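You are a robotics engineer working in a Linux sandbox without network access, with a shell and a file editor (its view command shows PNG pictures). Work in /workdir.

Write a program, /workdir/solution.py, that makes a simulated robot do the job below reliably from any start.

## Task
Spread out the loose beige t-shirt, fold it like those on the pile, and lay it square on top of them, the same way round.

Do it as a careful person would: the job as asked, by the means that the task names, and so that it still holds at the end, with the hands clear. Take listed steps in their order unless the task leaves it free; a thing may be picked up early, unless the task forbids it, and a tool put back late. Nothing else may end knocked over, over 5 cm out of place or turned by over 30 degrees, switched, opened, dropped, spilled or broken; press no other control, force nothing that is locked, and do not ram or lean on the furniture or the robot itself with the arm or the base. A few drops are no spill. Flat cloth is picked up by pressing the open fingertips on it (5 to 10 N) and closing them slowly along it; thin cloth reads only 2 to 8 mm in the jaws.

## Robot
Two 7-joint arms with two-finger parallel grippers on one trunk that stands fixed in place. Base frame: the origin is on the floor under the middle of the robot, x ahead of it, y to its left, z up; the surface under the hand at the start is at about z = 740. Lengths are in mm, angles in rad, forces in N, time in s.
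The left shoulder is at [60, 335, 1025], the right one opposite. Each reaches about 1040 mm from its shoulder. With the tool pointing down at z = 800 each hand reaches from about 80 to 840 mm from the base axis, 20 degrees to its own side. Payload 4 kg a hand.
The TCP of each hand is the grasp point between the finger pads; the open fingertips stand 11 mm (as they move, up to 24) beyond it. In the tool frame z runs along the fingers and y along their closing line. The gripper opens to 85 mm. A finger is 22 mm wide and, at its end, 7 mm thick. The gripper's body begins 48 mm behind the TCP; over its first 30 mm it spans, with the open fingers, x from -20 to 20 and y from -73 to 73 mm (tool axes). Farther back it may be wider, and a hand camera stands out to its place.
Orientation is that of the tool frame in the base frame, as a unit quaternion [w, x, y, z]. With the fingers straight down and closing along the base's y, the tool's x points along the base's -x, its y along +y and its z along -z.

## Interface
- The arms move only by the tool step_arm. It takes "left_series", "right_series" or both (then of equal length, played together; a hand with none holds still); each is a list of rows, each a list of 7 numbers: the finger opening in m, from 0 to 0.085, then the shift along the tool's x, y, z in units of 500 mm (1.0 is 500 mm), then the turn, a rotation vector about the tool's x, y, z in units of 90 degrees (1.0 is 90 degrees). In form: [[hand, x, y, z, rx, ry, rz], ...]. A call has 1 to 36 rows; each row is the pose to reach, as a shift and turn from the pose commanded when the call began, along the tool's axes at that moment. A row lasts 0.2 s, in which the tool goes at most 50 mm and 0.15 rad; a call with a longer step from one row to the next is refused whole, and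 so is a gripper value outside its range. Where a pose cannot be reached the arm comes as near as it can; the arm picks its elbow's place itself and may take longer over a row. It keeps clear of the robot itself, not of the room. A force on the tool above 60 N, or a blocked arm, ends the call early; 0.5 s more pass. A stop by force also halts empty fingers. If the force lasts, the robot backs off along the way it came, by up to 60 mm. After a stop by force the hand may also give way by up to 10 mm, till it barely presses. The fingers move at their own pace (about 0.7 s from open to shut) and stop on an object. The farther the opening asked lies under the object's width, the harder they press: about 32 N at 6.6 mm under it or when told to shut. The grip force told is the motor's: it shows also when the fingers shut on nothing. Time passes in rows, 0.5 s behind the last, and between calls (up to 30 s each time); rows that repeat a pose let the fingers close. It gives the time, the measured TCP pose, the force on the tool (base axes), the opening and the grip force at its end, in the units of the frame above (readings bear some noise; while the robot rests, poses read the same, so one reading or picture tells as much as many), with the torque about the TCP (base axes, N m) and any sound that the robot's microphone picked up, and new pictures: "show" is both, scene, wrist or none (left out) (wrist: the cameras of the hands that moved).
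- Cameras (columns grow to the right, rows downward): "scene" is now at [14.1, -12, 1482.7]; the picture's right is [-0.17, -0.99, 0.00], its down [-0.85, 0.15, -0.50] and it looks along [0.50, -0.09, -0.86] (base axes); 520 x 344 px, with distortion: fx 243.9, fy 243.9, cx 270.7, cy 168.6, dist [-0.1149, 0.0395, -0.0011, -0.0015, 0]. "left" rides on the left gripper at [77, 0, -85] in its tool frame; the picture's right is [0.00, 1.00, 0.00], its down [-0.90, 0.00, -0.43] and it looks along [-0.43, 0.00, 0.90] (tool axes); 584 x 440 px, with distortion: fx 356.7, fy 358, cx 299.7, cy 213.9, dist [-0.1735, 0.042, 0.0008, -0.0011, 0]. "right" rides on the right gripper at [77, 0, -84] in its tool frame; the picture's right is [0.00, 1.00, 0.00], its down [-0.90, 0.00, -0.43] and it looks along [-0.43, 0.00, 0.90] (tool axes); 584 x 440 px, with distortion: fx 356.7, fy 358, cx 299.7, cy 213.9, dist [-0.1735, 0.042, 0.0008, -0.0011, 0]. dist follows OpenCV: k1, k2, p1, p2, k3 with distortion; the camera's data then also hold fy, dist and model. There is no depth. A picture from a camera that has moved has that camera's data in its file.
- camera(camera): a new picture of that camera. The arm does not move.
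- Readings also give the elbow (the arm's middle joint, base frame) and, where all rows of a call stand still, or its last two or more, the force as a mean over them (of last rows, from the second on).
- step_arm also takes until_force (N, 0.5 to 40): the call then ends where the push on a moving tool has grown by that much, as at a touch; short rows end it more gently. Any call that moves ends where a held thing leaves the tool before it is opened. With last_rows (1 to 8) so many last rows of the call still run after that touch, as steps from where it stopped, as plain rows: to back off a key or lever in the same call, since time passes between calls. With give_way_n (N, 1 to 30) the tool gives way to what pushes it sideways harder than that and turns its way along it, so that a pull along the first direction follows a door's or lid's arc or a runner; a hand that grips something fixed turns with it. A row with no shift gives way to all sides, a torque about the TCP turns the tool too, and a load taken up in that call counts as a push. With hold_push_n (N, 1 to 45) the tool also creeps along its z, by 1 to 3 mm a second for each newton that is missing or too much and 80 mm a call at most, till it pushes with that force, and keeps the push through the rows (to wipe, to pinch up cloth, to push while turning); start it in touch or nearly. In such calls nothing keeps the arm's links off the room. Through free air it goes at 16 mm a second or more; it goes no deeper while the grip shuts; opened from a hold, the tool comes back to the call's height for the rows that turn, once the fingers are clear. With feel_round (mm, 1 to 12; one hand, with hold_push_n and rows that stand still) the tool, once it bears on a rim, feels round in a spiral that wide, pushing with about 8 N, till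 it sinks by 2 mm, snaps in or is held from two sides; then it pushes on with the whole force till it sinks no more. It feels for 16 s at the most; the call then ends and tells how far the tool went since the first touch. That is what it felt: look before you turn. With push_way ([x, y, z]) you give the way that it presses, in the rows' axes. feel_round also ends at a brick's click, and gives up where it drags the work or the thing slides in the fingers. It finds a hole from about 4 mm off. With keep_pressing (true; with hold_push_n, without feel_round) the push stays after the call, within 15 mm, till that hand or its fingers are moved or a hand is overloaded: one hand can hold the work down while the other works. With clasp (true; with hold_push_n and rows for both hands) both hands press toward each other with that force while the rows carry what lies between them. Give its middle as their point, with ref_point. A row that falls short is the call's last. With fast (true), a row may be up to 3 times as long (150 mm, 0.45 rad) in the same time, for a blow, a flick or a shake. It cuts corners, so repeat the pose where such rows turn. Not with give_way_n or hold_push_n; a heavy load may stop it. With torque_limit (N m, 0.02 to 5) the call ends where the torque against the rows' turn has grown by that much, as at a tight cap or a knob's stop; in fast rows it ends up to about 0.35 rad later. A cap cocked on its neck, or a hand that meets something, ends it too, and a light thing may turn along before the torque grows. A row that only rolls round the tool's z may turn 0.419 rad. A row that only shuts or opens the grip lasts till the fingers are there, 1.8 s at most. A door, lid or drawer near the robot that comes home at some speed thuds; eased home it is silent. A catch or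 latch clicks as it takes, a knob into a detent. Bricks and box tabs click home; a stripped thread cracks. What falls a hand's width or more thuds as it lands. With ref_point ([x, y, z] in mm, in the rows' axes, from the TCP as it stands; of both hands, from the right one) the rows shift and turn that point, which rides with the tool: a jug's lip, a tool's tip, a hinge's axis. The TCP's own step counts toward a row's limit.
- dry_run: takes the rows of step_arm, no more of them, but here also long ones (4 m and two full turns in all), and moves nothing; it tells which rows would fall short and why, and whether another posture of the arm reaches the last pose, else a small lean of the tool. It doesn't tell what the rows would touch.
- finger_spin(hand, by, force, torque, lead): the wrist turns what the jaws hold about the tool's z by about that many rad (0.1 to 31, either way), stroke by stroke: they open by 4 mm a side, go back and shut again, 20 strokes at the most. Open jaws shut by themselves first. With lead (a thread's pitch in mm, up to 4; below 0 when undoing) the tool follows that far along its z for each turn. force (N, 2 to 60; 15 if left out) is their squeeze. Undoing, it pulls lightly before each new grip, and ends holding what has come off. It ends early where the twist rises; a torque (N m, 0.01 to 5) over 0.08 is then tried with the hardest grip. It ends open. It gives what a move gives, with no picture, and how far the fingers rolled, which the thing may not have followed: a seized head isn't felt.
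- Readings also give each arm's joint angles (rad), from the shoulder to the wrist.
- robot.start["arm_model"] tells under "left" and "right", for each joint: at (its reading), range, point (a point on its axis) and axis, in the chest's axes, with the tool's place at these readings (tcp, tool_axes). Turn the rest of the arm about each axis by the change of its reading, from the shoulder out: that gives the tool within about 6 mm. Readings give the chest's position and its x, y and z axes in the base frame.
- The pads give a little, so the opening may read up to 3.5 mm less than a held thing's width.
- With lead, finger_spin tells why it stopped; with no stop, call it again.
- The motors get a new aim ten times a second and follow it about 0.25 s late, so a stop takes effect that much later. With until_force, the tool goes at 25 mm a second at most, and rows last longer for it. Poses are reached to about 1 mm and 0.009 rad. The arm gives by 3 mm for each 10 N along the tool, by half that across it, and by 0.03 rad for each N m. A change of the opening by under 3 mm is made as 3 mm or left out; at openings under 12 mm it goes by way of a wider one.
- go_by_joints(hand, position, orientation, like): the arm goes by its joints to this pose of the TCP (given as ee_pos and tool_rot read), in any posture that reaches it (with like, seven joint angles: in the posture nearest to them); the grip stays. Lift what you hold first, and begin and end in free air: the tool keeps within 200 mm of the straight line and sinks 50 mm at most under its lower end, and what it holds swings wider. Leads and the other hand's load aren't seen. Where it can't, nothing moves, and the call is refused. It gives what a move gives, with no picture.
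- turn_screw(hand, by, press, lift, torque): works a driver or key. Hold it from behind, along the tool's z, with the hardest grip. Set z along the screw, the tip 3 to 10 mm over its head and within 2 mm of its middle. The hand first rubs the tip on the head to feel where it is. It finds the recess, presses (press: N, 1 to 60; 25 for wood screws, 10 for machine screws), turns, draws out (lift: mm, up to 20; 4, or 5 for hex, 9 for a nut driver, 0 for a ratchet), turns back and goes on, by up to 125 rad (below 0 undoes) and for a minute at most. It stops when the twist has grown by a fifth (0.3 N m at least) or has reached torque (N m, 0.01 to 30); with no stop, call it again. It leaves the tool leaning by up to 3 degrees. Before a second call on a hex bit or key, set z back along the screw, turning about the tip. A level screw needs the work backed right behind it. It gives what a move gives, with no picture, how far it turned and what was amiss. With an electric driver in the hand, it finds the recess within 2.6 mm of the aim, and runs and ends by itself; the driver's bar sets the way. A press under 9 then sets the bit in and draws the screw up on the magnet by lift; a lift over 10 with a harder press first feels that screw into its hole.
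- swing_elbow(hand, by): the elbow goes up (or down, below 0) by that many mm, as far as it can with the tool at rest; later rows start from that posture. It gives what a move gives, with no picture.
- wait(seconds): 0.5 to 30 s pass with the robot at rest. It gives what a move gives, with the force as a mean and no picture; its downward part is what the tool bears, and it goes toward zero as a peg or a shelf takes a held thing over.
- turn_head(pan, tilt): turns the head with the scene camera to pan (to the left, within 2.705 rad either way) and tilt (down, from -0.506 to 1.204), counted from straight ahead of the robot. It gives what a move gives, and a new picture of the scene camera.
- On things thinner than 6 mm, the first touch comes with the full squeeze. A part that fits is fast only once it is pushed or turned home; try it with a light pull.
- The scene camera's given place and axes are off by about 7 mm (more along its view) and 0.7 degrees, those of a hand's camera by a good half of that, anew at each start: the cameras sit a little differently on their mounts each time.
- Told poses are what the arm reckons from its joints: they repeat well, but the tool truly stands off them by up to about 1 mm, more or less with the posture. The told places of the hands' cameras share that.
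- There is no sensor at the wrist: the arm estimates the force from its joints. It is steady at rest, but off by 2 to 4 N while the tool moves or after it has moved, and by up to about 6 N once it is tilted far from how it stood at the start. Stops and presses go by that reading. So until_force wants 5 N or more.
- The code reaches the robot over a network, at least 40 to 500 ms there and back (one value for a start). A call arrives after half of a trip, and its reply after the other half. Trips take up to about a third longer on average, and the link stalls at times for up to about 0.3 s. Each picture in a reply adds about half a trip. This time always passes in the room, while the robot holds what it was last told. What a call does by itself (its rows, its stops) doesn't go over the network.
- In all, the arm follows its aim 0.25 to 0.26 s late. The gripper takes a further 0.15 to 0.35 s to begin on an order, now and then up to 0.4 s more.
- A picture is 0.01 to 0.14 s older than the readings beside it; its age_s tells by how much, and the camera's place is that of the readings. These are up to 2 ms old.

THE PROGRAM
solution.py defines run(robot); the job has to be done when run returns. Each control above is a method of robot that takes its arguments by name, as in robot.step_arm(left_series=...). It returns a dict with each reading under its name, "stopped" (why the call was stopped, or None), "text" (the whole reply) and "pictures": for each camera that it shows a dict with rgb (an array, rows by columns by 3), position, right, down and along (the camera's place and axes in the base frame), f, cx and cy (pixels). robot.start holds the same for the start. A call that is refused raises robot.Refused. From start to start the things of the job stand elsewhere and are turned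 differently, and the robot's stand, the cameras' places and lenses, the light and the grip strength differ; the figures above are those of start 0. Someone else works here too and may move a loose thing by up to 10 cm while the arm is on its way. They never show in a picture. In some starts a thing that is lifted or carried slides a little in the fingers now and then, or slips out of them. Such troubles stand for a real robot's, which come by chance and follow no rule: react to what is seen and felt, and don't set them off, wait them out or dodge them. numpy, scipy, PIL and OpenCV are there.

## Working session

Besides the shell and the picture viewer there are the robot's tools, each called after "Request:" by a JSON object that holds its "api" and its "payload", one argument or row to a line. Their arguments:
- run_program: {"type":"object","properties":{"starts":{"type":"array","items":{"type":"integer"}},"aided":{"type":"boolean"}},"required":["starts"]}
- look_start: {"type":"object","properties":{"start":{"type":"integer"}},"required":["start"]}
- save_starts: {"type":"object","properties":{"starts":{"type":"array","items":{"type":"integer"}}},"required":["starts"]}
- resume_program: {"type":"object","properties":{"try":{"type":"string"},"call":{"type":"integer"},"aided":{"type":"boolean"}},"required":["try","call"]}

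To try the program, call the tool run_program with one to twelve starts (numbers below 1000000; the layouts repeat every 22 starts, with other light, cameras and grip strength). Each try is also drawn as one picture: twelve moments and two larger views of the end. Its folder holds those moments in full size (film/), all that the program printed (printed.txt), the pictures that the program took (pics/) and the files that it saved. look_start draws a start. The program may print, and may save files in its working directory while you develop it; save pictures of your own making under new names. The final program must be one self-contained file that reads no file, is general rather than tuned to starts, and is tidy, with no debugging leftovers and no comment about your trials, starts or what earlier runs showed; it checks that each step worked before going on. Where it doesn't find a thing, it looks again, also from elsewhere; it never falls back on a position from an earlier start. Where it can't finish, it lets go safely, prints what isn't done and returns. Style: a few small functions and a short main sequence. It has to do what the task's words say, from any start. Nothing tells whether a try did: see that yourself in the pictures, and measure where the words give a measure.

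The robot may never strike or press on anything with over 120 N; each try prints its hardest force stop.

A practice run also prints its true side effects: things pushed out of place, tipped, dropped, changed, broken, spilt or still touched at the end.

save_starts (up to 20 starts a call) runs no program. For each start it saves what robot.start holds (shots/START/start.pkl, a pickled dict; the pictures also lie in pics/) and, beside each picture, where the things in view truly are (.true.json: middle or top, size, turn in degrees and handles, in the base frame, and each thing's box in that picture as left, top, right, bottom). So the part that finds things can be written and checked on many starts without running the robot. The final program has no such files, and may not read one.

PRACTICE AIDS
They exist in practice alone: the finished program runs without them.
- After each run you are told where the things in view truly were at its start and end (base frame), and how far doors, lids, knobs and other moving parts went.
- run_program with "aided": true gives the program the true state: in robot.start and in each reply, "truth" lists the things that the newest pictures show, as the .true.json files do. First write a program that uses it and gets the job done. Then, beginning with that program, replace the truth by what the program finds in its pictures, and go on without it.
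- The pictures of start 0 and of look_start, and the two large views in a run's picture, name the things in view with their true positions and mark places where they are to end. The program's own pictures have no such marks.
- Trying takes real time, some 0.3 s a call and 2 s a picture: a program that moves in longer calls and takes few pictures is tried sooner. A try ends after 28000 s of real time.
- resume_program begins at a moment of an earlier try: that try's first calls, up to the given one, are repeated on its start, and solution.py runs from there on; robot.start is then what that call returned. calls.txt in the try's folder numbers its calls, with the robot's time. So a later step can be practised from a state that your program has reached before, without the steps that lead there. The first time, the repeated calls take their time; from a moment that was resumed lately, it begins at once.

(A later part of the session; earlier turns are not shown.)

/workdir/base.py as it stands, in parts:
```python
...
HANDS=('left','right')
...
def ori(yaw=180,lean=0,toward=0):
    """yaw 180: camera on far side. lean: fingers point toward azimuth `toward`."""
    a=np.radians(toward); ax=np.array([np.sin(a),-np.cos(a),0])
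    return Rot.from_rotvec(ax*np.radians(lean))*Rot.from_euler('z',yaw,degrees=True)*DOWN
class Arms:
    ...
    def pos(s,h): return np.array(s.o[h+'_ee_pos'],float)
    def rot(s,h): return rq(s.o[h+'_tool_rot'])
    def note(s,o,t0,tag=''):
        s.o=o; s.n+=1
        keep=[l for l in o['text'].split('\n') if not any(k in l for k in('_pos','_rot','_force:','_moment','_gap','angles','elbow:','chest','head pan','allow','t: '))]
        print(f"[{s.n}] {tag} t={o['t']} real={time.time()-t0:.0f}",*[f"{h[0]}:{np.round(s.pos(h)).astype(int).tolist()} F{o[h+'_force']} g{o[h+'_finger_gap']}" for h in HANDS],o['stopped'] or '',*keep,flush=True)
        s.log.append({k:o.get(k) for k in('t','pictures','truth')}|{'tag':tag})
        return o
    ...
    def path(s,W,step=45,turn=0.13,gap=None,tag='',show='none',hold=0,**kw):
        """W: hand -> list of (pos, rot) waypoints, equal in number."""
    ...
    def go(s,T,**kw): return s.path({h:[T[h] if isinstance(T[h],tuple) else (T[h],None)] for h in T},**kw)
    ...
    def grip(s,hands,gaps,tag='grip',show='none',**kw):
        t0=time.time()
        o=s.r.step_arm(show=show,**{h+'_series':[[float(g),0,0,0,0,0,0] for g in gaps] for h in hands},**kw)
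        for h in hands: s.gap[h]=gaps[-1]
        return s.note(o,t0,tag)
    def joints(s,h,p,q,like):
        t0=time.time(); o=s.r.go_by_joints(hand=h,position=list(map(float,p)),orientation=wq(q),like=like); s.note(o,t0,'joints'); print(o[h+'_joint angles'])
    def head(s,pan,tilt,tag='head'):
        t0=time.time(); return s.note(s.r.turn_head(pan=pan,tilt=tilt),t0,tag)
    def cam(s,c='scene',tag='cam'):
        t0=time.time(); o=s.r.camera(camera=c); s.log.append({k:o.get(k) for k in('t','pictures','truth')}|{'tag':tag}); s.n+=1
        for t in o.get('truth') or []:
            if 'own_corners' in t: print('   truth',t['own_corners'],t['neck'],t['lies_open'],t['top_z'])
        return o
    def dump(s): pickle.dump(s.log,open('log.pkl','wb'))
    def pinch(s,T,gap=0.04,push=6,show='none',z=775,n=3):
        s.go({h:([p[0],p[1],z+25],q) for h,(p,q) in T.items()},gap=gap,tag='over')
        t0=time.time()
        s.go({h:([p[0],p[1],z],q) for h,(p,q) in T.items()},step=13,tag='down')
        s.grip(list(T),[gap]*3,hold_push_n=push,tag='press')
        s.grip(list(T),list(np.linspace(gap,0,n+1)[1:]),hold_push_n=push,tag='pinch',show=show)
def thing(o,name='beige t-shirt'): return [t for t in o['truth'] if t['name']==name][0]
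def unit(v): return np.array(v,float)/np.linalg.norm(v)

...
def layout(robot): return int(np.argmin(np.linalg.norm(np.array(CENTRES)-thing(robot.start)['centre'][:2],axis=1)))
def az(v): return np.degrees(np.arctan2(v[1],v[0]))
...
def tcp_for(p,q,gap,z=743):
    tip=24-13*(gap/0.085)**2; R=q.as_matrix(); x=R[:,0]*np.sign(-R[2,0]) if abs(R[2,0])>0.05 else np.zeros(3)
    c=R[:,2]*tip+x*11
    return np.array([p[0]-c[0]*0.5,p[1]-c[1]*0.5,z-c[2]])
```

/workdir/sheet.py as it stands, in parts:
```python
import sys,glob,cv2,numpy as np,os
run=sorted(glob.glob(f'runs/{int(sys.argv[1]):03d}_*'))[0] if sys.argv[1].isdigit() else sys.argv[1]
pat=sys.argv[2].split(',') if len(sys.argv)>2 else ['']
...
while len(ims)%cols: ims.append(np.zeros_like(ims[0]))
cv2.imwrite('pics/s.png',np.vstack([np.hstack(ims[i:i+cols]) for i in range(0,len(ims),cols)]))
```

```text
[6] press t=18.9 real=26 l:[605, 119, 750] F[0.0, -1.5, 11.7] g68.7 r:[719, -71, 764] F[-5.6, -2.5, 8.7] g40.8  left_mean force: [-1.59, 0.12, 17.54] left_still pressing with: 25 right_mean force: [-3.95, -2.5, 4.85]
[7] pinch t=25.6 real=94 l:[605, 120, 749] F[0.6, -1.7, 10.5] g71.1 r:[718, -68, 766] F[-2.0, 0.1, 7.5] g6.5  left_mean force: [0.5, -1.69, 10.56] left_still pressing with: 25 right_mean force: [-2.05, 0.14, 7.64]
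[8] lift t=27.2 real=36 l:[605, 120, 749] F[0.4, -1.6, 10.4] g71.7 r:[714, -62, 804] F[-1.8, -1.0, -0.5] g4.4  left_mean force: [0.33, -1.65, 10.41] left_still pressing with: 25 right_mean force: [-2.27, -0.94, -0.18]
[9] pull t=28.6 real=40 l:[605, 120, 749] F[0.4, -1.7, 10.6] g71.7 r:[720, -73, 804] F[-3.5, 1.1, -2.1] g4.4  left_mean force: [0.5, -1.67, 10.52] left_still pressing with: 25 right_mean force: [-3.47, 1.0, -2.14]
[10] pull t=29.9 real=26 l:[605, 120, 750] F[0.7, -1.5, 12.1] g70.7 r:[724, -84, 804] F[-4.4, 1.0, -1.2] g4.4  left_mean force: [0.89, -1.71, 11.77] left_still pressing with: 25 right_mean force: [-4.26, 1.17, -1.02]
[11] pull t=31.1 real=18 l:[606, 120, 752] F[0.7, -0.9, 13.8] g68.3 r:[727, -89, 803] F[-4.5, 3.4, -0.8] g4.4  left_mean force: [0.97, -1.32, 13.12] left_still pressing with: 25 right_mean force: [-4.72, 3.57, -0.73]
[12] pull t=32.3 real=16 l:[606, 120, 754] F[0.6, 0.2, 16.8] g63.6 r:[730, -94, 804] F[-7.6, 5.6, -2.1] g4.4  left_mean force: [0.96, -0.43, 15.48] left_still pressing with: 25 right_mean force: [-7.49, 5.32, -1.9]
[13] pull t=33.4 real=16 l:[608, 120, 758] F[0.7, 1.0, 21.8] g49.0 r:[732, -100, 803] F[-5.6, 7.6, -2.8] g4.4  left_mean force: [0.92, 0.31, 20.22] left_still pressing with: 25 right_mean force: [-5.89, 7.65, -3.02]
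[14] pull t=35.1 real=20 l:[609, 118, 759] F[2.0, -1.7, 22.3] g45.2 r:[735, -105, 803] F[-10.2, 8.2, -2.9] g4.4  left_mean force: [1.88, -1.15, 22.18] left_still pressing with: 25 right_mean force: [-10.18, 8.25, -2.86]
[15] pull t=36.3 real=9 l:[609, 117, 759] F[3.5, -3.6, 21.7] g44.9 r:[737, -110, 802] F[-10.9, 10.7, -3.0] g4.4  left_mean force: [3.09, -3.29, 21.87] left_still pressing with: 25 right_mean force: [-10.89, 10.7, -2.98]

start 4: the program ran to its end; ended at 41 s after 15 calls; force stops 0; side effects: crew tee is still touched; picture: runs/007_start4/film.png
truly, at the start (base frame, mm): beige t-shirt middle [511.0, 1.0, 745.0], its own corners (two of the hem, then the upper outer ends) [[524.0, 335.0, 748.0], [759.0, -102.0, 742.0], [478.0, -163.0, 752.0], [570.0, 324.0, 741.0]], the middle of its top edge [701.0, -38.0, 742.0], 54% lying open; folded beige t-shirt middle [419.0, -494.0, 769.0], turned -89.0 degrees; folded beige t-shirt middle [436.0, -489.0, 749.0], turned -91.0 degrees
truly, at the end (base frame, mm): beige t-shirt middle [525.0, -7.0, 748.0], its own corners (two of the hem, then the upper outer ends) [[550.0, 309.0, 757.0], [770.0, -129.0, 778.0], [498.0, -163.0, 754.0], [582.0, 310.0, 741.0]], the middle of its top edge [703.0, -44.0, 742.0], 50% lying open
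orce: [0.91, 3.73, 5.53] left_still pressing with: 25 right_mean force: [-0.83, 0.52, -1.31]
[5] down t=17.9 real=29 l:[611, 100, 753] F[-2.1, -0.9, 20.3] g65.2 r:[736, -98, 765] F[-0.7, -0.3, -2.1] g60.3  left_mean force: [-2.17, -0.51, 20.02] left_still pressing with: 25 right_mean force: [-0.44, -0.23, -2.2]
[6] press t=20.0 real=31 l:[611, 100, 753] F[-1.9, -1.0, 20.3] g65.2 r:[736, -98, 761] F[-1.2, -2.2, 3.8] g60.3  left_mean force: [-1.96, -1.04, 20.32] left_still pressing with: 25 right_mean force: [-1.09, -1.7, 2.29]
[7] pinch t=27.4 real=125 l:[611, 100, 753] F[-1.7, -1.3, 20.1] g65.2 r:[735, -95, 766] F[-2.1, 3.8, 4.0] g4.3  left_mean force: [-1.75, -1.21, 20.21] left_still pressing with: 25 right_mean force: [-1.74, 3.68, 4.34]
[8] lift t=29.2 real=30 l:[611, 100, 753] F[-1.9, -1.3, 20.2] g65.2 r:[731, -88, 807] F[-1.4, 2.5, -1.6] g4.3  left_mean force: [-1.81, -1.27, 20.25] left_still pressing with: 25 right_mean force: [-1.6, 2.46, -1.53]
[9] pull t=30.9 real=24 l:[611, 100, 753] F[-1.7, -1.3, 20.2] g65.2 r:[736, -99, 806] F[-2.1, 3.6, -1.9] g4.3  left_mean force: [-1.68, -1.36, 20.16] left_still pressing with: 25 right_mean force: [-2.17, 3.54, -1.68]
[10] pull t=32.5 real=21 l:[612, 100, 753] F[-1.0, -1.7, 19.9] g64.8 r:[740, -108, 805] F[-4.7, 7.6, -1.3] g4.3  left_mean force: [-0.97, -1.72, 19.94] left_still pressing with: 25 right_mean force: [-4.7, 7.38, -1.28]
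[11] pull t=33.9 real=21 l:[613, 100, 753] F[0.0, -2.2, 19.6] g64.8 r:[743, -113, 805] F[-6.2, 8.9, -3.6] g4.8  left_mean force: [-0.02, -2.16, 19.68] left_still pressing with: 25 right_mean force: [-6.22, 8.74, -3.55]
[12] pull t=35.8 real=22 l:[615, 100, 754] F[1.8, -3.5, 19.1] g63.1 r:[747, -119, 804] F[-7.3, 10.7, -3.0] g3.6  left_mean force: [1.92, -3.43, 19.36] left_still pressing with: 25 right_mean force: [-7.47, 10.7, -3.13]
[13] pull t=37.7 real=18 l:[616, 101, 754] F[4.7, -2.2, 19.9] g63.1 r:[750, -125, 804] F[-6.5, 9.6, -3.9] g3.6  left_mean force: [4.44, -2.16, 19.9] left_still pressing with: 25 right_mean force: [-6.97, 10.01, -3.92]
[14] pull t=39.1 real=13 l:[617, 100, 754] F[5.2, -4.5, 18.4] g63.1 r:[753, -130, 804] F[-10.0, 13.4, -2.6] g3.6  left_mean force: [5.3, -4.55, 18.21] left_still pressing with: 25 right_mean force: [-10.18, 13.32, -2.55]
[15] pull t=40.5 real=13 l:[617, 98, 754] F[7.7, -6.2, 17.7] g63.6 r:[756, -136, 803] F[-11.2, 14.6, -2.3] g3.6  left_mean force: [7.59, -6.13, 17.63] left_still pressing with: 25 right_mean force: [-11.22, 14.6, -2.6]

start 5: the program ran to its end; ended at 33 s after 15 calls; force stops 0; side effects: crew tee is still touched; picture: runs/007_start5/film.png
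truly, at the start (base frame, mm): beige t-shirt middle [422.0, 51.0, 745.0], its own corners (two of the hem, then the upper outer ends) [[431.0, 385.0, 748.0], [670.0, -50.0, 742.0], [390.0, -114.0, 752.0], [477.0, 374.0, 741.0]], the middle of its top edge [612.0, 13.0, 742.0], 54% lying open
truly, at the end (base frame, mm): beige t-shirt middle [436.0, 46.0, 748.0], its own corners (two of the hem, then the upper outer ends) [[454.0, 366.0, 748.0], [671.0, -80.0, 788.0], [419.0, -112.0, 753.0], [486.0, 365.0, 741.0]], the middle of its top edge [613.0, 11.0, 742.0], 50% lying open; blue laundry tote middle [695.0, 550.0, 782.0], turned 0.0 degrees
1.0, 0.7, 0.2] g40.0  left_mean force: [-0.7, 6.63, 13.66] left_still pressing with: 25 right_mean force: [-0.98, 0.66, 0.1]
[5] down t=17.6 real=24 l:[521, 158, 760] F[-1.9, 4.1, 23.5] g42.8 r:[637, -47, 768] F[-1.2, 0.1, 0.8] g40.0  left_mean force: [-1.85, 4.24, 23.13] left_still pressing with: 25 right_mean force: [-0.74, 0.7, 0.19]
[6] press t=19.4 real=19 l:[520, 158, 760] F[-1.6, 4.1, 23.2] g42.8 r:[637, -47, 765] F[-2.6, -0.8, 7.1] g40.4  left_mean force: [-1.7, 4.06, 23.31] left_still pressing with: 25 right_mean force: [-1.75, -0.4, 4.67]
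[7] pinch t=22.1 real=43 l:[521, 158, 760] F[-1.7, 4.1, 23.3] g42.8 r:[638, -46, 766] F[0.2, -0.1, 6.4] g2.0  left_mean force: [-1.67, 4.08, 23.29] left_still pressing with: 25 right_mean force: [-1.32, 0.02, 6.05]
[8] lift t=23.7 real=27 l:[521, 157, 760] F[-1.8, 3.9, 23.4] g42.8 r:[632, -38, 806] F[-0.1, 1.2, -0.6] g2.0  left_mean force: [-1.82, 4.06, 23.49] left_still pressing with: 25 right_mean force: [-0.45, 0.76, -0.06]
[9] pull t=25.1 real=19 l:[521, 157, 760] F[-1.8, 4.0, 23.5] g42.8 r:[638, -50, 806] F[-2.9, 1.6, -0.4] g2.0  left_mean force: [-1.81, 4.04, 23.47] left_still pressing with: 25 right_mean force: [-2.66, 1.55, -0.31]
[10] pull t=26.6 real=19 l:[521, 157, 760] F[-1.7, 4.0, 23.4] g42.8 r:[645, -61, 806] F[-2.7, 3.5, 0.5] g2.0  left_mean force: [-1.63, 3.98, 23.43] left_still pressing with: 25 right_mean force: [-2.63, 3.32, 0.42]
[11] pull t=27.8 real=17 l:[521, 157, 760] F[-1.5, 3.9, 23.3] g42.8 r:[647, -67, 805] F[-3.7, 4.1, -0.7] g2.0  left_mean force: [-1.42, 3.86, 23.35] left_still pressing with: 25 right_mean force: [-3.59, 4.09, -0.67]
[12] pull t=29.0 real=18 l:[521, 156, 760] F[-1.4, 3.4, 25.0] g42.8 r:[650, -73, 806] F[-5.3, 6.7, -1.1] g2.0  left_mean force: [-0.95, 3.32, 23.65] left_still pressing with: 25 right_mean force: [-5.03, 6.36, -1.13]
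[13] pull t=30.2 real=17 l:[522, 156, 760] F[-0.3, 2.6, 24.7] g42.8 r:[654, -78, 806] F[-4.8, 7.7, -0.8] g2.0  left_mean force: [-0.21, 2.56, 24.71] left_still pressing with: 25 right_mean force: [-4.87, 7.45, -0.93]
[14] pull t=31.6 real=19 l:[524, 156, 760] F[1.5, 2.5, 24.1] g42.0 r:[657, -85, 805] F[-6.4, 8.7, -1.0] g2.0  left_mean force: [1.56, 2.04, 23.42] left_still pressing with: 25 right_mean force: [-6.24, 8.89, -1.39]
[15] pull t=32.8 real=23 l:[524, 155, 760] F[2.1, 1.2, 24.7] g42.4 r:[660, -90, 805] F[-7.3, 11.2, -2.0] g2.0  left_mean force: [2.09, 1.13, 24.73] left_still pressing with: 25 right_mean force: [-7.18, 11.08, -1.91]

start 6: the program ran to its end; ended at 40 s after 15 calls; force stops 0; side effects: crew tee is still touched; picture: runs/007_start6/film.png
truly, at the start (base frame, mm): beige t-shirt middle [465.0, 42.0, 745.0], its own corners (two of the hem, then the upper outer ends) [[479.0, 376.0, 748.0], [712.0, -62.0, 742.0], [432.0, -122.0, 752.0], [524.0, 364.0, 741.0]], the middle of its top edge [655.0, 2.0, 742.0], 54% lying open; folded beige t-shirt middle [419.0, -494.0, 769.0], turned -89.0 degrees; folded beige t-shirt middle [436.0, -489.0, 749.0], turned -91.0 degrees
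truly, at the end (base frame, mm): beige t-shirt middle [481.0, 38.0, 748.0], its own corners (two of the hem, then the upper outer ends) [[494.0, 358.0, 748.0], [721.0, -97.0, 775.0], [468.0, -118.0, 755.0], [533.0, 355.0, 741.0]], the middle of its top edge [656.0, -2.0, 742.0], 49% lying open; blue laundry tote middle [695.0, 550.0, 782.0], turned 0.0 degrees
0.5] g60.3  left_mean force: [0.57, 2.11, 7.28] left_still pressing with: 25 right_mean force: [-0.83, 0.83, 0.53]
[5] down t=19.6 real=48 l:[565, 141, 752] F[0.3, -5.1, 18.6] g66.3 r:[690, -52, 764] F[-0.7, 2.0, 0.3] g60.3  left_mean force: [0.12, -2.98, 19.6] left_still pressing with: 25 right_mean force: [-0.42, 1.93, 0.61]
[6] press t=22.2 real=36 l:[566, 140, 752] F[-0.4, -5.8, 20.6] g64.8 r:[690, -52, 762] F[-1.5, 1.8, 7.1] g61.2  left_mean force: [0.64, -5.45, 19.81] left_still pressing with: 25 right_mean force: [-1.16, 1.86, 5.41]
[7] pinch t=25.8 real=58 l:[565, 140, 753] F[0.4, -4.5, 18.6] g65.1 r:[690, -52, 766] F[-2.1, 1.5, 5.2] g3.6  left_mean force: [0.17, -4.94, 18.76] left_still pressing with: 25 right_mean force: [-2.18, 1.15, 6.85]
[8] lift t=28.2 real=42 l:[565, 140, 753] F[-0.8, -5.1, 17.7] g64.5 r:[685, -44, 808] F[-1.0, 2.6, -1.7] g3.6  left_mean force: [-1.78, -5.0, 18.51] left_still pressing with: 25 right_mean force: [-0.88, 2.6, -0.98]
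[9] pull t=30.4 real=32 l:[566, 140, 753] F[-0.9, -3.7, 20.0] g64.8 r:[691, -56, 808] F[-0.7, 4.0, 0.1] g3.6  left_mean force: [-1.0, -4.13, 18.26] left_still pressing with: 25 right_mean force: [-0.64, 4.05, 0.12]
[10] pull t=32.4 real=25 l:[566, 141, 752] F[-0.1, -4.3, 20.2] g66.0 r:[696, -67, 807] F[-2.8, 5.6, -0.3] g3.6  left_mean force: [-0.64, -4.56, 19.32] left_still pressing with: 25 right_mean force: [-2.77, 5.47, -0.16]
[11] pull t=34.1 real=21 l:[566, 140, 752] F[-0.7, -4.4, 18.0] g66.3 r:[699, -72, 806] F[-2.8, 8.2, 1.2] g3.6  left_mean force: [-0.4, -3.94, 18.55] left_still pressing with: 25 right_mean force: [-2.94, 8.19, 0.83]
[12] pull t=35.8 real=22 l:[566, 141, 752] F[-0.2, -4.7, 17.6] g65.7 r:[702, -78, 807] F[-4.8, 9.9, -0.7] g3.6  left_mean force: [-0.14, -4.91, 17.55] left_still pressing with: 25 right_mean force: [-4.75, 9.93, -0.66]
[13] pull t=37.0 real=15 l:[566, 141, 752] F[0.3, -4.9, 17.6] g65.7 r:[704, -82, 806] F[-5.7, 9.9, -2.9] g3.6  left_mean force: [0.38, -4.88, 17.59] left_still pressing with: 25 right_mean force: [-6.07, 10.14, -2.68]
[14] pull t=38.8 real=17 l:[569, 142, 753] F[2.3, -5.0, 16.9] g66.0 r:[708, -89, 806] F[-5.6, 11.9, -2.4] g3.6  left_mean force: [2.24, -5.2, 17.09] left_still pressing with: 25 right_mean force: [-5.8, 11.88, -2.37]
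[15] pull t=40.0 real=12 l:[570, 143, 753] F[2.9, -4.5, 17.4] g64.8 r:[711, -94, 806] F[-7.1, 11.5, -1.6] g3.6  left_mean force: [3.33, -4.83, 17.26] left_still pressing with: 25 right_mean force: [-7.05, 12.08, -1.66]

start 7: the program ran to its end; ended at 40 s after 15 calls; force stops 0; side effects: crew tee is still touched; picture: runs/007_start7/film.png
truly, at the start (base frame, mm): beige t-shirt middle [485.0, 54.0, 745.0], its own corners (two of the hem, then the upper outer ends) [[532.0, 385.0, 748.0], [721.0, -74.0, 742.0], [436.0, -106.0, 752.0], [576.0, 369.0, 741.0]], the middle of its top edge [670.0, -5.0, 742.0], 54% lying open; folded beige t-shirt middle [419.0, -494.0, 769.0], turned -89.0 degrees; folded beige t-shirt middle [436.0, -489.0, 749.0], turned -91.0 degrees
truly, at the end (base frame, mm): beige t-shirt middle [500.0, 51.0, 748.0], its own corners (two of the hem, then the upper outer ends) [[545.0, 371.0, 749.0], [733.0, -108.0, 781.0], [470.0, -103.0, 756.0], [585.0, 358.0, 741.0]], the middle of its top edge [671.0, -8.0, 742.0], 50% lying open; blue laundry tote middle [695.0, 550.0, 782.0], turned 0.0 degrees
.1, 0.1] g70.4  left_mean force: [-0.64, 3.74, 5.77] left_still pressing with: 25 right_mean force: [-0.94, -0.25, 0.0]
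[5] down t=18.0 real=26 l:[596, 144, 749] F[-3.6, 0.6, 20.4] g74.8 r:[714, -58, 762] F[0.3, 1.2, 0.5] g70.4  left_mean force: [-3.5, 1.03, 19.94] left_still pressing with: 25 right_mean force: [0.05, 0.94, 0.28]
[6] press t=20.0 real=24 l:[596, 144, 749] F[-3.4, 0.6, 20.3] g74.8 r:[714, -58, 759] F[-0.3, 0.2, 6.5] g70.8  left_mean force: [-3.42, 0.63, 20.38] left_still pressing with: 25 right_mean force: [-0.24, 0.36, 4.95]
[7] pinch t=27.1 real=96 l:[596, 144, 749] F[-3.3, 0.6, 20.2] g74.8 r:[714, -57, 766] F[-4.8, 0.3, 6.7] g5.3  left_mean force: [-3.28, 0.57, 20.24] left_still pressing with: 25 right_mean force: [-4.64, -0.03, 7.04]
[8] lift t=29.0 real=29 l:[596, 144, 749] F[-3.5, 0.5, 20.5] g75.2 r:[709, -48, 807] F[0.0, -0.8, 0.0] g4.8  left_mean force: [-3.51, 0.48, 20.43] left_still pressing with: 25 right_mean force: [-0.08, -0.75, 0.09]
[9] pull t=30.6 real=22 l:[596, 144, 749] F[-3.4, 0.5, 20.4] g75.2 r:[715, -61, 808] F[-1.6, 0.7, -0.6] g4.8  left_mean force: [-3.48, 0.48, 20.43] left_still pressing with: 25 right_mean force: [-1.58, 0.65, -0.24]
[10] pull t=32.2 real=20 l:[596, 144, 749] F[-3.2, 0.2, 20.2] g74.8 r:[720, -72, 807] F[-4.3, 1.2, -1.1] g4.8  left_mean force: [-3.2, 0.15, 20.27] left_still pressing with: 25 right_mean force: [-4.22, 1.09, -1.03]
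[11] pull t=33.6 real=17 l:[596, 144, 749] F[-3.1, 0.0, 20.2] g74.8 r:[721, -78, 807] F[-4.4, 3.2, -1.3] g4.8  left_mean force: [-3.01, -0.04, 20.23] left_still pressing with: 25 right_mean force: [-4.25, 2.98, -1.35]
[12] pull t=35.5 real=21 l:[597, 144, 749] F[-3.0, -0.1, 20.2] g74.8 r:[724, -86, 806] F[-3.3, 2.4, -0.8] g3.3  left_mean force: [-2.97, -0.1, 20.18] left_still pressing with: 25 right_mean force: [-3.43, 2.44, -0.95]
[13] pull t=36.8 real=17 l:[597, 144, 749] F[-2.6, -0.5, 20.0] g74.8 r:[727, -91, 806] F[-4.1, 5.0, -1.0] g3.3  left_mean force: [-2.57, -0.41, 20.03] left_still pressing with: 25 right_mean force: [-4.18, 5.15, -1.27]
[14] pull t=38.2 real=15 l:[598, 143, 750] F[-1.6, -0.9, 19.4] g74.4 r:[729, -96, 806] F[-6.6, 7.5, -2.2] g3.3  left_mean force: [-1.59, -0.92, 19.49] left_still pressing with: 25 right_mean force: [-6.18, 7.22, -2.3]
[15] pull t=39.6 real=14 l:[600, 144, 750] F[0.5, -2.1, 19.3] g73.7 r:[731, -103, 806] F[-6.6, 8.1, -1.7] g3.3  left_mean force: [0.22, -2.3, 19.29] left_still pressing with: 25 right_mean force: [-6.94, 8.35, -1.9]

start 8: the program ran to its end; ended at 38 s after 15 calls; force stops 0; side effects: crew tee is still touched; picture: runs/007_start8/film.png
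truly, at the start (base frame, mm): beige t-shirt middle [439.0, 9.0, 745.0], its own corners (two of the hem, then the upper outer ends) [[472.0, 342.0, 748.0], [680.0, -109.0, 742.0], [396.0, -152.0, 752.0], [517.0, 327.0, 741.0]], the middle of its top edge [626.0, -42.0, 742.0], 54% lying open; folded beige t-shirt middle [419.0, -494.0, 769.0], turned -89.0 degrees; folded beige t-shirt middle [436.0, -489.0, 749.0], turned -91.0 degrees
truly, at the end (base frame, mm): beige t-shirt middle [449.0, 4.0, 748.0], its own corners (two of the hem, then the upper outer ends) [[502.0, 316.0, 757.0], [683.0, -120.0, 767.0], [413.0, -152.0, 754.0], [526.0, 317.0, 741.0]], the middle of its top edge [627.0, -45.0, 742.0], 50% lying open; folded beige t-shirt middle [436.0, -489.0, 749.0], turned -91.0 degrees; folded beige t-shirt middle [419.0, -494.0, 769.0], turned -89.0 degrees
g50.5  left_mean force: [-0.7, 3.08, 6.91] left_still pressing with: 25 right_mean force: [0.55, 0.15, 1.55]
[5] down t=17.3 real=30 l:[546, 103, 756] F[-3.8, -0.9, 24.0] g55.1 r:[649, -87, 769] F[1.2, 0.9, 1.5] g50.0  left_mean force: [-4.15, -0.05, 22.7] left_still pressing with: 25 right_mean force: [1.26, 0.94, 1.43]
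[6] press t=19.3 real=26 l:[546, 103, 756] F[-3.4, -1.6, 23.6] g55.1 r:[650, -86, 764] F[-1.2, -0.9, 8.0] g50.8  left_mean force: [-3.51, -1.67, 23.66] left_still pressing with: 25 right_mean force: [0.14, -0.28, 4.98]
[7] pinch t=26.4 real=97 l:[546, 103, 756] F[-3.3, -1.8, 23.5] g55.1 r:[650, -83, 767] F[-1.0, 1.4, 9.1] g7.3  left_mean force: [-3.41, -1.77, 23.5] left_still pressing with: 25 right_mean force: [-0.86, 1.57, 8.71]
[8] lift t=28.2 real=28 l:[546, 103, 756] F[-3.8, -2.5, 23.3] g55.1 r:[645, -77, 807] F[1.0, 0.4, 2.2] g2.4  left_mean force: [-3.86, -2.4, 23.11] left_still pressing with: 25 right_mean force: [0.87, 0.46, 2.22]
[9] pull t=29.9 real=28 l:[546, 103, 756] F[-3.9, -2.4, 23.1] g55.1 r:[650, -89, 806] F[-0.7, 2.9, 2.1] g2.4  left_mean force: [-3.86, -2.46, 23.16] left_still pressing with: 25 right_mean force: [-0.77, 2.81, 1.91]
[10] pull t=31.5 real=24 l:[546, 103, 756] F[-3.8, -2.6, 23.1] g55.1 r:[654, -99, 806] F[-2.3, 4.8, 0.5] g2.4  left_mean force: [-3.75, -2.6, 23.15] left_still pressing with: 25 right_mean force: [-2.29, 4.77, 0.46]
[11] pull t=32.9 real=21 l:[546, 103, 756] F[-3.6, -2.7, 23.0] g55.1 r:[657, -105, 806] F[-4.1, 6.9, 0.0] g2.4  left_mean force: [-3.59, -2.63, 23.12] left_still pressing with: 25 right_mean force: [-4.1, 6.74, -0.03]
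[12] pull t=34.2 real=19 l:[546, 103, 756] F[-3.3, -2.8, 23.0] g54.8 r:[660, -110, 805] F[-4.6, 8.8, -0.2] g2.4  left_mean force: [-3.27, -2.79, 23.0] left_still pressing with: 25 right_mean force: [-4.56, 8.79, -0.25]
[13] pull t=35.6 real=17 l:[547, 102, 756] F[-1.6, -3.3, 23.0] g54.8 r:[662, -116, 805] F[-5.2, 11.1, -0.5] g2.4  left_mean force: [-1.68, -3.26, 23.11] left_still pressing with: 25 right_mean force: [-5.33, 11.0, -0.52]
[14] pull t=37.0 real=14 l:[549, 103, 756] F[0.4, -2.4, 22.4] g54.0 r:[665, -122, 805] F[-5.6, 11.3, -0.7] g2.4  left_mean force: [0.37, -2.48, 21.85] left_still pressing with: 25 right_mean force: [-5.85, 11.69, -0.75]
[15] pull t=38.3 real=13 l:[550, 103, 757] F[2.1, -4.1, 21.7] g53.2 r:[668, -129, 805] F[-5.2, 12.2, -0.9] g2.4  left_mean force: [1.99, -4.0, 21.63] left_still pressing with: 25 right_mean force: [-5.25, 12.18, -0.83]

start 9: the program ran to its end; ended at 39 s after 15 calls; force stops 0; side effects: crew tee is still touched; picture: runs/007_start9/film.png
truly, at the start (base frame, mm): beige t-shirt middle [461.0, 156.0, 745.0], its own corners (two of the hem, then the upper outer ends) [[478.0, 490.0, 748.0], [707.0, 50.0, 742.0], [426.0, -7.0, 752.0], [523.0, 478.0, 741.0]], the middle of its top edge [650.0, 114.0, 742.0], 54% lying open; blue laundry tote middle [695.0, 650.0, 782.0], turned 0.0 degrees; folded beige t-shirt middle [419.0, -394.0, 769.0], turned -89.0 degrees; folded beige t-shirt middle [436.0, -389.0, 749.0], turned -91.0 degrees
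truly, at the end (base frame, mm): beige t-shirt middle [474.0, 151.0, 748.0], its own corners (two of the hem, then the upper outer ends) [[504.0, 470.0, 748.0], [714.0, 32.0, 772.0], [444.0, -4.0, 755.0], [530.0, 470.0, 741.0]], the middle of its top edge [652.0, 110.0, 742.0], 50% lying open; blue laundry tote middle [695.0, 650.0, 782.0], turned 0.0 degrees
_mean force: [-0.61, 2.54, 7.94] left_still pressing with: 25 right_mean force: [-1.59, 1.99, -0.61]
[5] down t=17.4 real=25 l:[564, 260, 756] F[-6.5, -3.2, 21.5] g55.1 r:[671, 69, 767] F[-0.4, 1.4, 0.3] g50.5  left_mean force: [-5.69, -0.29, 23.56] left_still pressing with: 25 right_mean force: [-0.37, 1.35, 0.03]
[6] press t=19.2 real=23 l:[563, 259, 756] F[-7.0, -4.6, 25.6] g55.6 r:[672, 69, 762] F[-4.3, 0.2, 8.5] g50.8  left_mean force: [-7.25, -4.4, 25.53] left_still pressing with: 25 right_mean force: [-2.84, 0.97, 4.79]
[7] pinch t=26.6 real=106 l:[563, 258, 755] F[-7.0, -4.5, 25.8] g55.6 r:[671, 74, 764] F[-3.3, 5.3, 7.3] g6.5  left_mean force: [-7.03, -4.65, 25.82] left_still pressing with: 25 right_mean force: [-3.3, 4.87, 7.35]
[8] lift t=28.2 real=24 l:[564, 258, 755] F[-7.2, -5.1, 26.1] g55.9 r:[666, 78, 802] F[-2.5, 2.2, -1.9] g3.2  left_mean force: [-7.36, -4.83, 26.03] left_still pressing with: 25 right_mean force: [-2.32, 2.31, -1.69]
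[9] pull t=29.6 real=19 l:[564, 258, 755] F[-7.0, -5.1, 25.9] g55.9 r:[672, 69, 802] F[-4.6, 6.5, -2.8] g3.2  left_mean force: [-7.11, -5.13, 25.98] left_still pressing with: 25 right_mean force: [-4.47, 6.37, -2.65]
[10] pull t=31.0 real=20 l:[564, 258, 755] F[-6.7, -5.3, 26.0] g55.9 r:[676, 60, 801] F[-6.3, 8.5, -1.9] g3.5  left_mean force: [-6.73, -5.32, 25.86] left_still pressing with: 25 right_mean force: [-6.0, 8.22, -1.92]
[11] pull t=32.2 real=19 l:[564, 258, 755] F[-6.1, -5.6, 25.7] g55.9 r:[678, 56, 802] F[-7.6, 11.1, -2.4] g3.5  left_mean force: [-6.22, -5.56, 25.69] left_still pressing with: 25 right_mean force: [-7.4, 10.81, -2.84]
[12] pull t=33.4 real=19 l:[565, 257, 755] F[-5.0, -6.2, 25.2] g55.6 r:[680, 50, 801] F[-8.8, 12.4, -2.8] g3.5  left_mean force: [-5.04, -6.15, 25.08] left_still pressing with: 25 right_mean force: [-8.8, 12.37, -2.93]
[13] pull t=34.6 real=20 l:[565, 257, 755] F[-4.1, -6.5, 24.8] g55.6 r:[682, 46, 801] F[-10.3, 14.1, -2.8] g3.5  left_mean force: [-3.99, -6.65, 24.87] left_still pressing with: 25 right_mean force: [-10.18, 14.16, -2.88]
[14] pull t=36.7 real=30 l:[568, 257, 756] F[-1.9, -6.0, 25.8] g55.1 r:[684, 40, 801] F[-10.9, 16.1, -2.8] g3.5  left_mean force: [-1.99, -7.09, 24.94] left_still pressing with: 25 right_mean force: [-11.0, 16.34, -2.77]
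[15] pull t=38.5 real=27 l:[570, 260, 757] F[2.5, -4.2, 25.9] g54.0 r:[688, 33, 801] F[-11.8, 15.9, -3.8] g3.5  left_mean force: [2.11, -4.94, 25.68] left_still pressing with: 25 right_mean force: [-11.73, 16.65, -4.0]

start 10: the program ran to its end; ended at 35 s after 15 calls; force stops 0; side effects: crew tee is still touched; picture: runs/007_start10/film.png
truly, at the start (base frame, mm): beige t-shirt middle [464.0, 48.0, 745.0], its own corners (two of the hem, then the upper outer ends) [[535.0, 375.0, 748.0], [689.0, -97.0, 742.0], [402.0, -107.0, 752.0], [578.0, 355.0, 741.0]], the middle of its top edge [644.0, -24.0, 742.0], 54% lying open; folded beige t-shirt middle [419.0, -494.0, 769.0], turned -89.0 degrees; folded beige t-shirt middle [436.0, -489.0, 749.0], turned -91.0 degrees; blue laundry tote middle [695.0, 550.0, 782.0], turned 0.0 degrees
truly, at the end (base frame, mm): beige t-shirt middle [477.0, 38.0, 748.0], its own corners (two of the hem, then the upper outer ends) [[561.0, 345.0, 747.0], [692.0, -120.0, 776.0], [417.0, -110.0, 752.0], [589.0, 338.0, 741.0]], the middle of its top edge [644.0, -31.0, 742.0], 49% lying open; blue laundry tote middle [695.0, 550.0, 782.0], turned 0.0 degrees
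139, 760] F[-2.8, 2.3, 7.3] g53.6 r:[662, -72, 793] F[0.1, 0.2, 0.2] g50.3  left_mean force: [-3.22, 3.76, 9.42] left_still pressing with: 25 right_mean force: [0.22, 0.32, 0.23]
[5] down t=18.7 real=29 l:[581, 131, 751] F[-2.9, -0.4, 12.0] g68.3 r:[661, -71, 765] F[0.4, 0.3, 2.3] g50.0  left_mean force: [-4.07, 1.22, 15.23] left_still pressing with: 25 right_mean force: [0.19, 0.64, 2.24]
[6] press t=20.6 real=24 l:[581, 130, 751] F[-2.3, -0.7, 11.2] g69.5 r:[662, -70, 764] F[-2.8, -0.1, 9.7] g51.2  left_mean force: [-2.5, -0.7, 11.34] left_still pressing with: 25 right_mean force: [-1.68, -0.05, 7.14]
[7] pinch t=23.4 real=44 l:[581, 130, 751] F[-2.4, -0.7, 11.3] g69.5 r:[662, -65, 767] F[-0.9, 3.5, 9.3] g4.1  left_still pressing with: 25
[8] lift t=25.1 real=25 l:[581, 130, 751] F[-2.2, -0.9, 11.2] g70.0 r:[658, -60, 804] F[0.4, 0.6, -0.2] g3.6  left_mean force: [-2.42, -0.86, 11.18] left_still pressing with: 25 right_mean force: [0.3, 0.56, -0.44]
[9] pull t=26.6 real=19 l:[582, 130, 751] F[-2.4, -0.8, 11.4] g70.0 r:[662, -70, 804] F[-2.9, 6.3, -1.2] g3.6  left_mean force: [-2.19, -1.01, 11.5] left_still pressing with: 25 right_mean force: [-2.87, 6.21, -1.04]
[10] pull t=28.1 real=21 l:[582, 130, 753] F[-2.3, -0.1, 17.0] g65.3 r:[664, -81, 803] F[-2.1, 8.7, -0.5] g3.6  left_mean force: [-2.25, -0.21, 15.52] left_still pressing with: 25 right_mean force: [-2.19, 8.67, -0.45]
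[11] pull t=30.1 real=31 l:[584, 131, 756] F[-2.9, 0.1, 19.1] g56.8 r:[666, -87, 804] F[-2.6, 9.9, -0.9] g3.6  left_mean force: [-2.79, -0.33, 19.37] left_still pressing with: 25 right_mean force: [-2.8, 10.19, -0.91]
[12] pull t=31.4 real=18 l:[585, 130, 756] F[-3.4, -1.5, 19.5] g57.6 r:[667, -93, 803] F[-3.4, 11.3, -1.6] g4.1  left_mean force: [-3.09, -1.6, 19.24] left_still pressing with: 25 right_mean force: [-3.39, 11.31, -1.57]
[13] pull t=32.6 real=22 l:[585, 128, 756] F[0.2, -4.2, 18.5] g57.6 r:[669, -98, 803] F[-5.2, 14.0, -2.6] g4.1  left_mean force: [-0.13, -3.92, 18.51] left_still pressing with: 25 right_mean force: [-5.11, 14.02, -2.46]
[14] pull t=33.9 real=23 l:[585, 126, 756] F[2.2, -5.9, 17.4] g58.0 r:[670, -105, 803] F[-6.0, 16.4, -2.6] g4.1  left_mean force: [2.33, -5.84, 17.26] left_still pressing with: 25 right_mean force: [-5.98, 16.26, -2.69]
[15] pull t=35.1 real=24 l:[586, 125, 756] F[2.7, -7.1, 16.3] g58.0 r:[672, -111, 803] F[-7.0, 17.8, -2.7] g4.1  left_mean force: [2.82, -7.21, 16.17] left_still pressing with: 25 right_mean force: [-6.96, 17.77, -2.76]

start 11: the program ran to its end; ended at 39 s after 15 calls; force stops 0; side effects: crew tee is still touched; picture: runs/007_start11/film.png
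truly, at the start (base frame, mm): beige t-shirt middle [466.0, -101.0, 745.0], its own corners (two of the hem, then the upper outer ends) [[487.0, 233.0, 748.0], [711.0, -210.0, 742.0], [429.0, -264.0, 752.0], [532.0, 220.0, 741.0]], the middle of its top edge [655.0, -145.0, 742.0], 54% lying open; folded beige t-shirt middle [469.0, -594.0, 769.0], turned -89.0 degrees; folded beige t-shirt middle [486.0, -589.0, 749.0], turned -91.0 degrees
truly, at the end (base frame, mm): beige t-shirt middle [480.0, -109.0, 748.0], its own corners (two of the hem, then the upper outer ends) [[514.0, 209.0, 747.0], [716.0, -228.0, 768.0], [446.0, -264.0, 755.0], [545.0, 205.0, 741.0]], the middle of its top edge [656.0, -150.0, 742.0], 50% lying open; folded beige t-shirt middle [486.0, -589.0, 749.0], turned -91.0 degrees; folded beige t-shirt middle [469.0, -594.0, 769.0], turned -89.0 degrees
p t=13.9 real=18 l:[570, 7, 762] F[3.4, 4.9, 7.9] g52.5 r:[680, -189, 794] F[-1.3, 0.0, -0.1] g50.4  left_mean force: [0.85, 5.16, 10.81] left_still pressing with: 25 right_mean force: [-1.35, 0.05, -0.12]
[5] down t=15.7 real=27 l:[570, -2, 756] F[0.7, 2.6, 19.9] g54.2 r:[680, -189, 767] F[-1.1, 1.4, 0.7] g50.4  left_mean force: [0.41, 3.46, 19.82] left_still pressing with: 25 right_mean force: [-1.05, 1.24, 0.54]
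[6] press t=17.6 real=28 l:[570, -2, 756] F[1.0, 2.5, 19.6] g54.2 r:[681, -189, 764] F[-2.6, 0.3, 8.3] g50.8  left_mean force: [0.92, 2.48, 19.79] left_still pressing with: 25 right_mean force: [-1.57, 0.65, 5.92]
[7] pinch2 t=26.9 real=136 l:[570, -2, 756] F[1.1, 2.3, 19.8] g54.2 r:[680, -184, 767] F[-3.1, 4.5, 7.8] g6.6  left_still pressing with: 25
[8] lift t=28.7 real=29 l:[570, -3, 756] F[0.8, 2.2, 19.9] g54.2 r:[675, -179, 808] F[-2.1, 1.3, 0.0] g3.1  left_mean force: [0.9, 2.17, 19.88] left_still pressing with: 25 right_mean force: [-2.06, 1.98, 0.69]
[9] pull t=30.3 real=22 l:[570, -3, 756] F[1.1, 2.1, 19.9] g54.2 r:[679, -189, 806] F[-3.4, 4.5, -1.0] g3.5  left_mean force: [1.1, 2.06, 19.81] left_still pressing with: 25 right_mean force: [-3.62, 4.66, -0.64]
[10] pull t=31.9 real=18 l:[571, -4, 756] F[2.6, 0.6, 19.1] g53.9 r:[684, -198, 805] F[-4.6, 7.8, -0.9] g3.5  left_mean force: [2.59, 0.63, 19.08] left_still pressing with: 25 right_mean force: [-4.36, 7.8, -0.86]
[11] pull t=33.2 real=16 l:[573, -3, 757] F[4.6, -0.4, 18.2] g52.8 r:[688, -205, 806] F[-5.0, 8.5, -1.2] g3.5  left_mean force: [4.35, -0.52, 18.29] left_still pressing with: 25 right_mean force: [-5.05, 8.76, -1.4]
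[12] pull t=34.5 real=17 l:[573, -4, 757] F[5.2, -1.6, 17.6] g53.2 r:[691, -210, 805] F[-6.6, 10.8, -1.1] g3.5  left_mean force: [5.23, -1.65, 17.4] left_still pressing with: 25 right_mean force: [-6.53, 10.54, -1.17]
[13] pull t=35.9 real=16 l:[574, -5, 757] F[6.5, -3.7, 16.2] g53.5 r:[693, -215, 805] F[-8.2, 13.7, -0.4] g3.5  left_mean force: [6.69, -3.67, 16.17] left_still pressing with: 25 right_mean force: [-8.11, 13.57, -0.22]
[14] pull t=37.2 real=14 l:[574, -7, 757] F[7.9, -6.1, 14.9] g53.5 r:[696, -221, 804] F[-9.1, 15.1, -0.2] g3.5  left_mean force: [7.85, -6.12, 14.88] left_still pressing with: 25 right_mean force: [-9.1, 14.95, -0.18]
[15] pull t=38.5 real=12 l:[575, -8, 757] F[9.5, -8.5, 13.9] g53.5 r:[698, -226, 804] F[-9.2, 17.0, -1.9] g3.5  left_mean force: [9.46, -8.57, 13.78] left_still pressing with: 25 right_mean force: [-9.38, 16.8, -1.66]
```

```bash
cd /workdir; ls runs
```

```text
002_start1
004_start0
005_start0
006_start0
006_start1
006_start2
007_start0
007_start1
007_start10
007_start11
007_start2
007_start3
007_start4
007_start5
007_start6
007_start7
007_start8
007_start9
```

```bash
cd /workdir; cat > multi.py <<'E'
import sys,glob,cv2,numpy as np,os,re
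# multi.py RUN cam idx(list, python index among that cam's pics) cols width [crop x0,y0,x1,y1]
runs=sorted(glob.glob(f'runs/{int(sys.argv[1]):03d}_*'),key=lambda s:int(re.findall(r'\d+',s)[-1]))
cam=sys.argv[2]; idx=[int(i) for i in sys.argv[3].split(',')]; cols=int(sys.argv[4]); W=int(sys.argv[5])
crop=[int(v) for v in sys.argv[6].split(',')] if len(sys.argv)>6 else None
ims=[]
for r in runs:
    fs=sorted(glob.glob(r+f'/pics/*_{cam}.png'))
    for i in idx:
        try: f=fs[i]
        except IndexError: f=fs[-1]
        im=cv2.imread(f)
        if crop: im=im[crop[1]:crop[3],crop[0]:crop[2]]
        im=cv2.resize(im,(W,int(W*im.shape[0]/im.shape[1])),interpolation=cv2.INTER_AREA if W<im.shape[1] else cv2.INTER_CUBIC)
        cv2.putText(im,r.split('start')[-1]+':'+os.path.basename(f)[:3],(5,18),0,.55,(0,0,255),2); ims.append(im)
while len(ims)%cols: ims.append(np.zeros_like(ims[0]))
cv2.imwrite('pics/s.png',np.vstack([np.hstack(ims[i:i+cols]) for i in range(0,len(ims),cols)]))
E
python3 multi.py 7 right -1 4 340 150,120,450,340
```

```text
(no output)
```

View /workdir/pics/s.png

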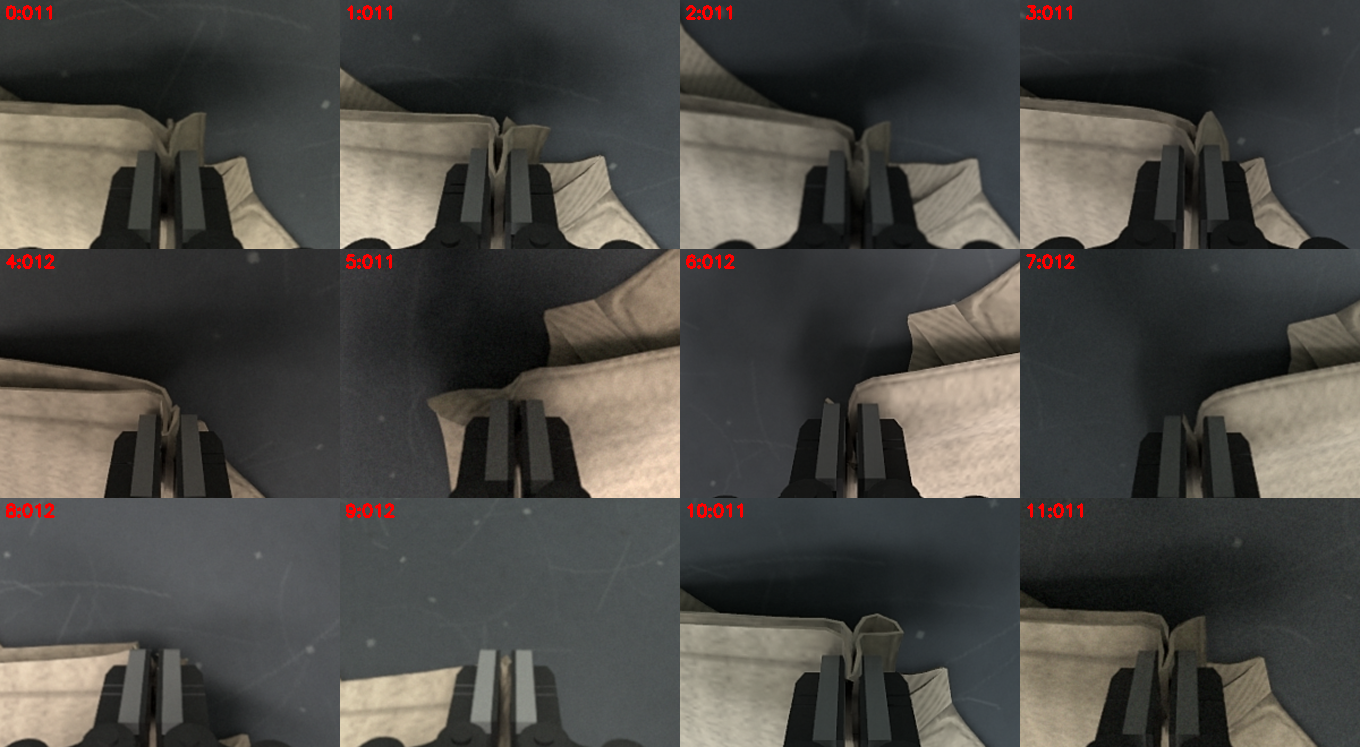

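```bash
cd /workdir; python3 - <<'E'
s=open('base.py').read()
s=s.replace("o['stopped'] or '',*keep,flush=True)","o['stopped'] or '',*keep,flush=True,file=LOG)").replace("print(o[h+'_joint angles'])","print(o[h+'_joint angles'],file=LOG)").replace("t['lies_open'],t['top_z'])","t['lies_open'],t['top_z'],t['corners'],file=LOG)")
s=s.replace("HANDS=(","LOG=open('log.txt','w')\nHANDS=(")
s=s.replace("('_pos','_rot','_force:',","('mean force','stopped in','_pos','_rot','_force:',")
i=s.index('    def pinch'); j=s.index('def thing')
s=s[:i]+'''    def hover(s,T,gap,z=743,**kw):
        s.go({h:(tcp_for(p,q,gap,z)+[0,0,40],q) for h,(p,q) in T.items()},gap=gap,tag='over',**kw)
    def pinch(s,T,gap=0.05,push=7,show='none',z=743):
        s.go({h:(tcp_for(p,q,gap,z)+[0,0,4],q) for h,(p,q) in T.items()},step=13,gap=gap,tag='down')
        ways={h:s.rot(h).inv().apply([0,0,-1]) for h in T}; H=list(T)
        same=len(H)==2 and np.linalg.norm(ways[H[0]]-ways[H[1]])<0.1 and not isinstance(push,dict)
        for G in ([H] if same else [[h] for h in H]):
            f=push[G[0]] if isinstance(push,dict) else push
            bias=np.mean([s.o[h+'_force'][2] for h in G])
            s.grip(G,[gap]*6+[0],hold_push_n=float(max(1,f+bias)),push_way=[float(v) for v in ways[G[0]]],tag='pinch',show=show)
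'''+s[j:]
open('base.py','w').write(s)
E
cat > e4.py <<'E'
def run(robot):
    a=Arms(robot)
    try:
        t=thing(robot.start); k=layout(robot); pv,lv=k%4,k//4
        pile={0:(469,-594),1:(419,-444),2:(419,-494),3:(469,-494),9:(419,-394),11:(469,-594)}.get(k,(419,-494))
        xe=pile[0]-229; yc=max(30,pile[1]+143+400)
        a.joints('left',[450,300,950],ori(180),[0,0.6,0,1.4,0,1.1,0])
        a.joints('right',[450,-300,950],ori(180),[0,0.6,0,1.4,0,1.1,0])
        a.head(0,1.0)
        L,R=np.array(t['own_corners'])[:2,:2]; e=unit(L-R); n=np.array([e[1],-e[0]]); yaw=az(n); q=ori(180+yaw)
        TL=[(L-e*32-n*18,q),(L-e*6-n*36,ori(90+yaw)),(L-e*38-n*18,q),(L-e*32-n*18,q)][pv]
        T={'left':TL,'right':(R+e*30-n*18,q)}
        a.hover(T,0.05); a.pinch(T,push={'left':[3,4,5,3][pv],'right':7},z=745)
        if pv==3:
            a.path({h:[(a.pos(h)+[0,0,30],None),(a.pos(h)+[*(e*70),30],None),(a.pos(h)+[*(e*70),0],None)] for h in HANDS},step=30,tag='shift')
            a.grip(['left'],[0.05],show='wrist'); a.pinch({'left':(a.pos('left')[:2],q)})
        w=np.linalg.norm(a.pos('left')-a.pos('right'))/2-6
        c=(a.pos('left')+a.pos('right'))/2
        def both(x,y,z,yw,lean,toe=0):
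            d=np.array([-np.sin(np.radians(yw)),np.cos(np.radians(yw)),0])*w
            return {'left':(np.array([x,y,z])+d,ori(180+yw-toe-(90 if pv==1 else 0),lean,yw-toe)),'right':(np.array([x,y,z])-d,ori(180+yw+toe,lean,yw+toe))}
        def follow(L,**kw):
            B=[both(*l) for l in L]; return a.path({h:[b[h] for b in B] for h in HANDS},**kw)
        follow([(c[0]-10,c[1],830,yaw,0),(540,(c[1]+yc)/2,1050,yaw/2,25,10)],show='wrist',tag='lift')
        if lv==0:
            follow([(420,yc,1380,0,60,35),(xe+10,yc,1480,0,75,40)],show='scene',tag='hang',hold=3)
            follow([(xe+40,yc,1390,0,70,40),(xe+350,yc,1070,0,50,20),(xe+670,yc,775,0,38,0)],tag='lay')
        elif lv==1:
            follow([(420,yc,1350,0,60,35),(xe-50,yc,1420,0,75,45)],show='scene',tag='hang',hold=3)
            follow([(xe+30,yc,1300,0,70,40),(xe+350,yc,950,0,50,20),(xe+670,yc,810,0,38,0),(xe+670,yc,775,0,38,0)],tag='lay')
        else:
            follow([(420,yc,1380,0,60,35),(xe-20,yc,1480,0,75,45),(xe-20,yc,1250,0,65,45)],show='scene',tag='hang',hold=3)
            follow([(xe+150,yc,1000,0,50,35),(xe+350,yc,850,0,40,20),(xe+670,yc,810,0,38,0),(xe+670,yc,775,0,38,0)],tag='lay')
        a.grip(HANDS,[0.05])
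        a.path({h:[(a.pos(h)+[-10,0,60],None),(np.array([600,450*(1 if h=='left' else -1),1100]),ori(180))] for h in HANDS},tag='away')
        a.cam()
    finally: a.dump()
E
cat base.py e4.py > solution.py
```

```text
(no output)
```

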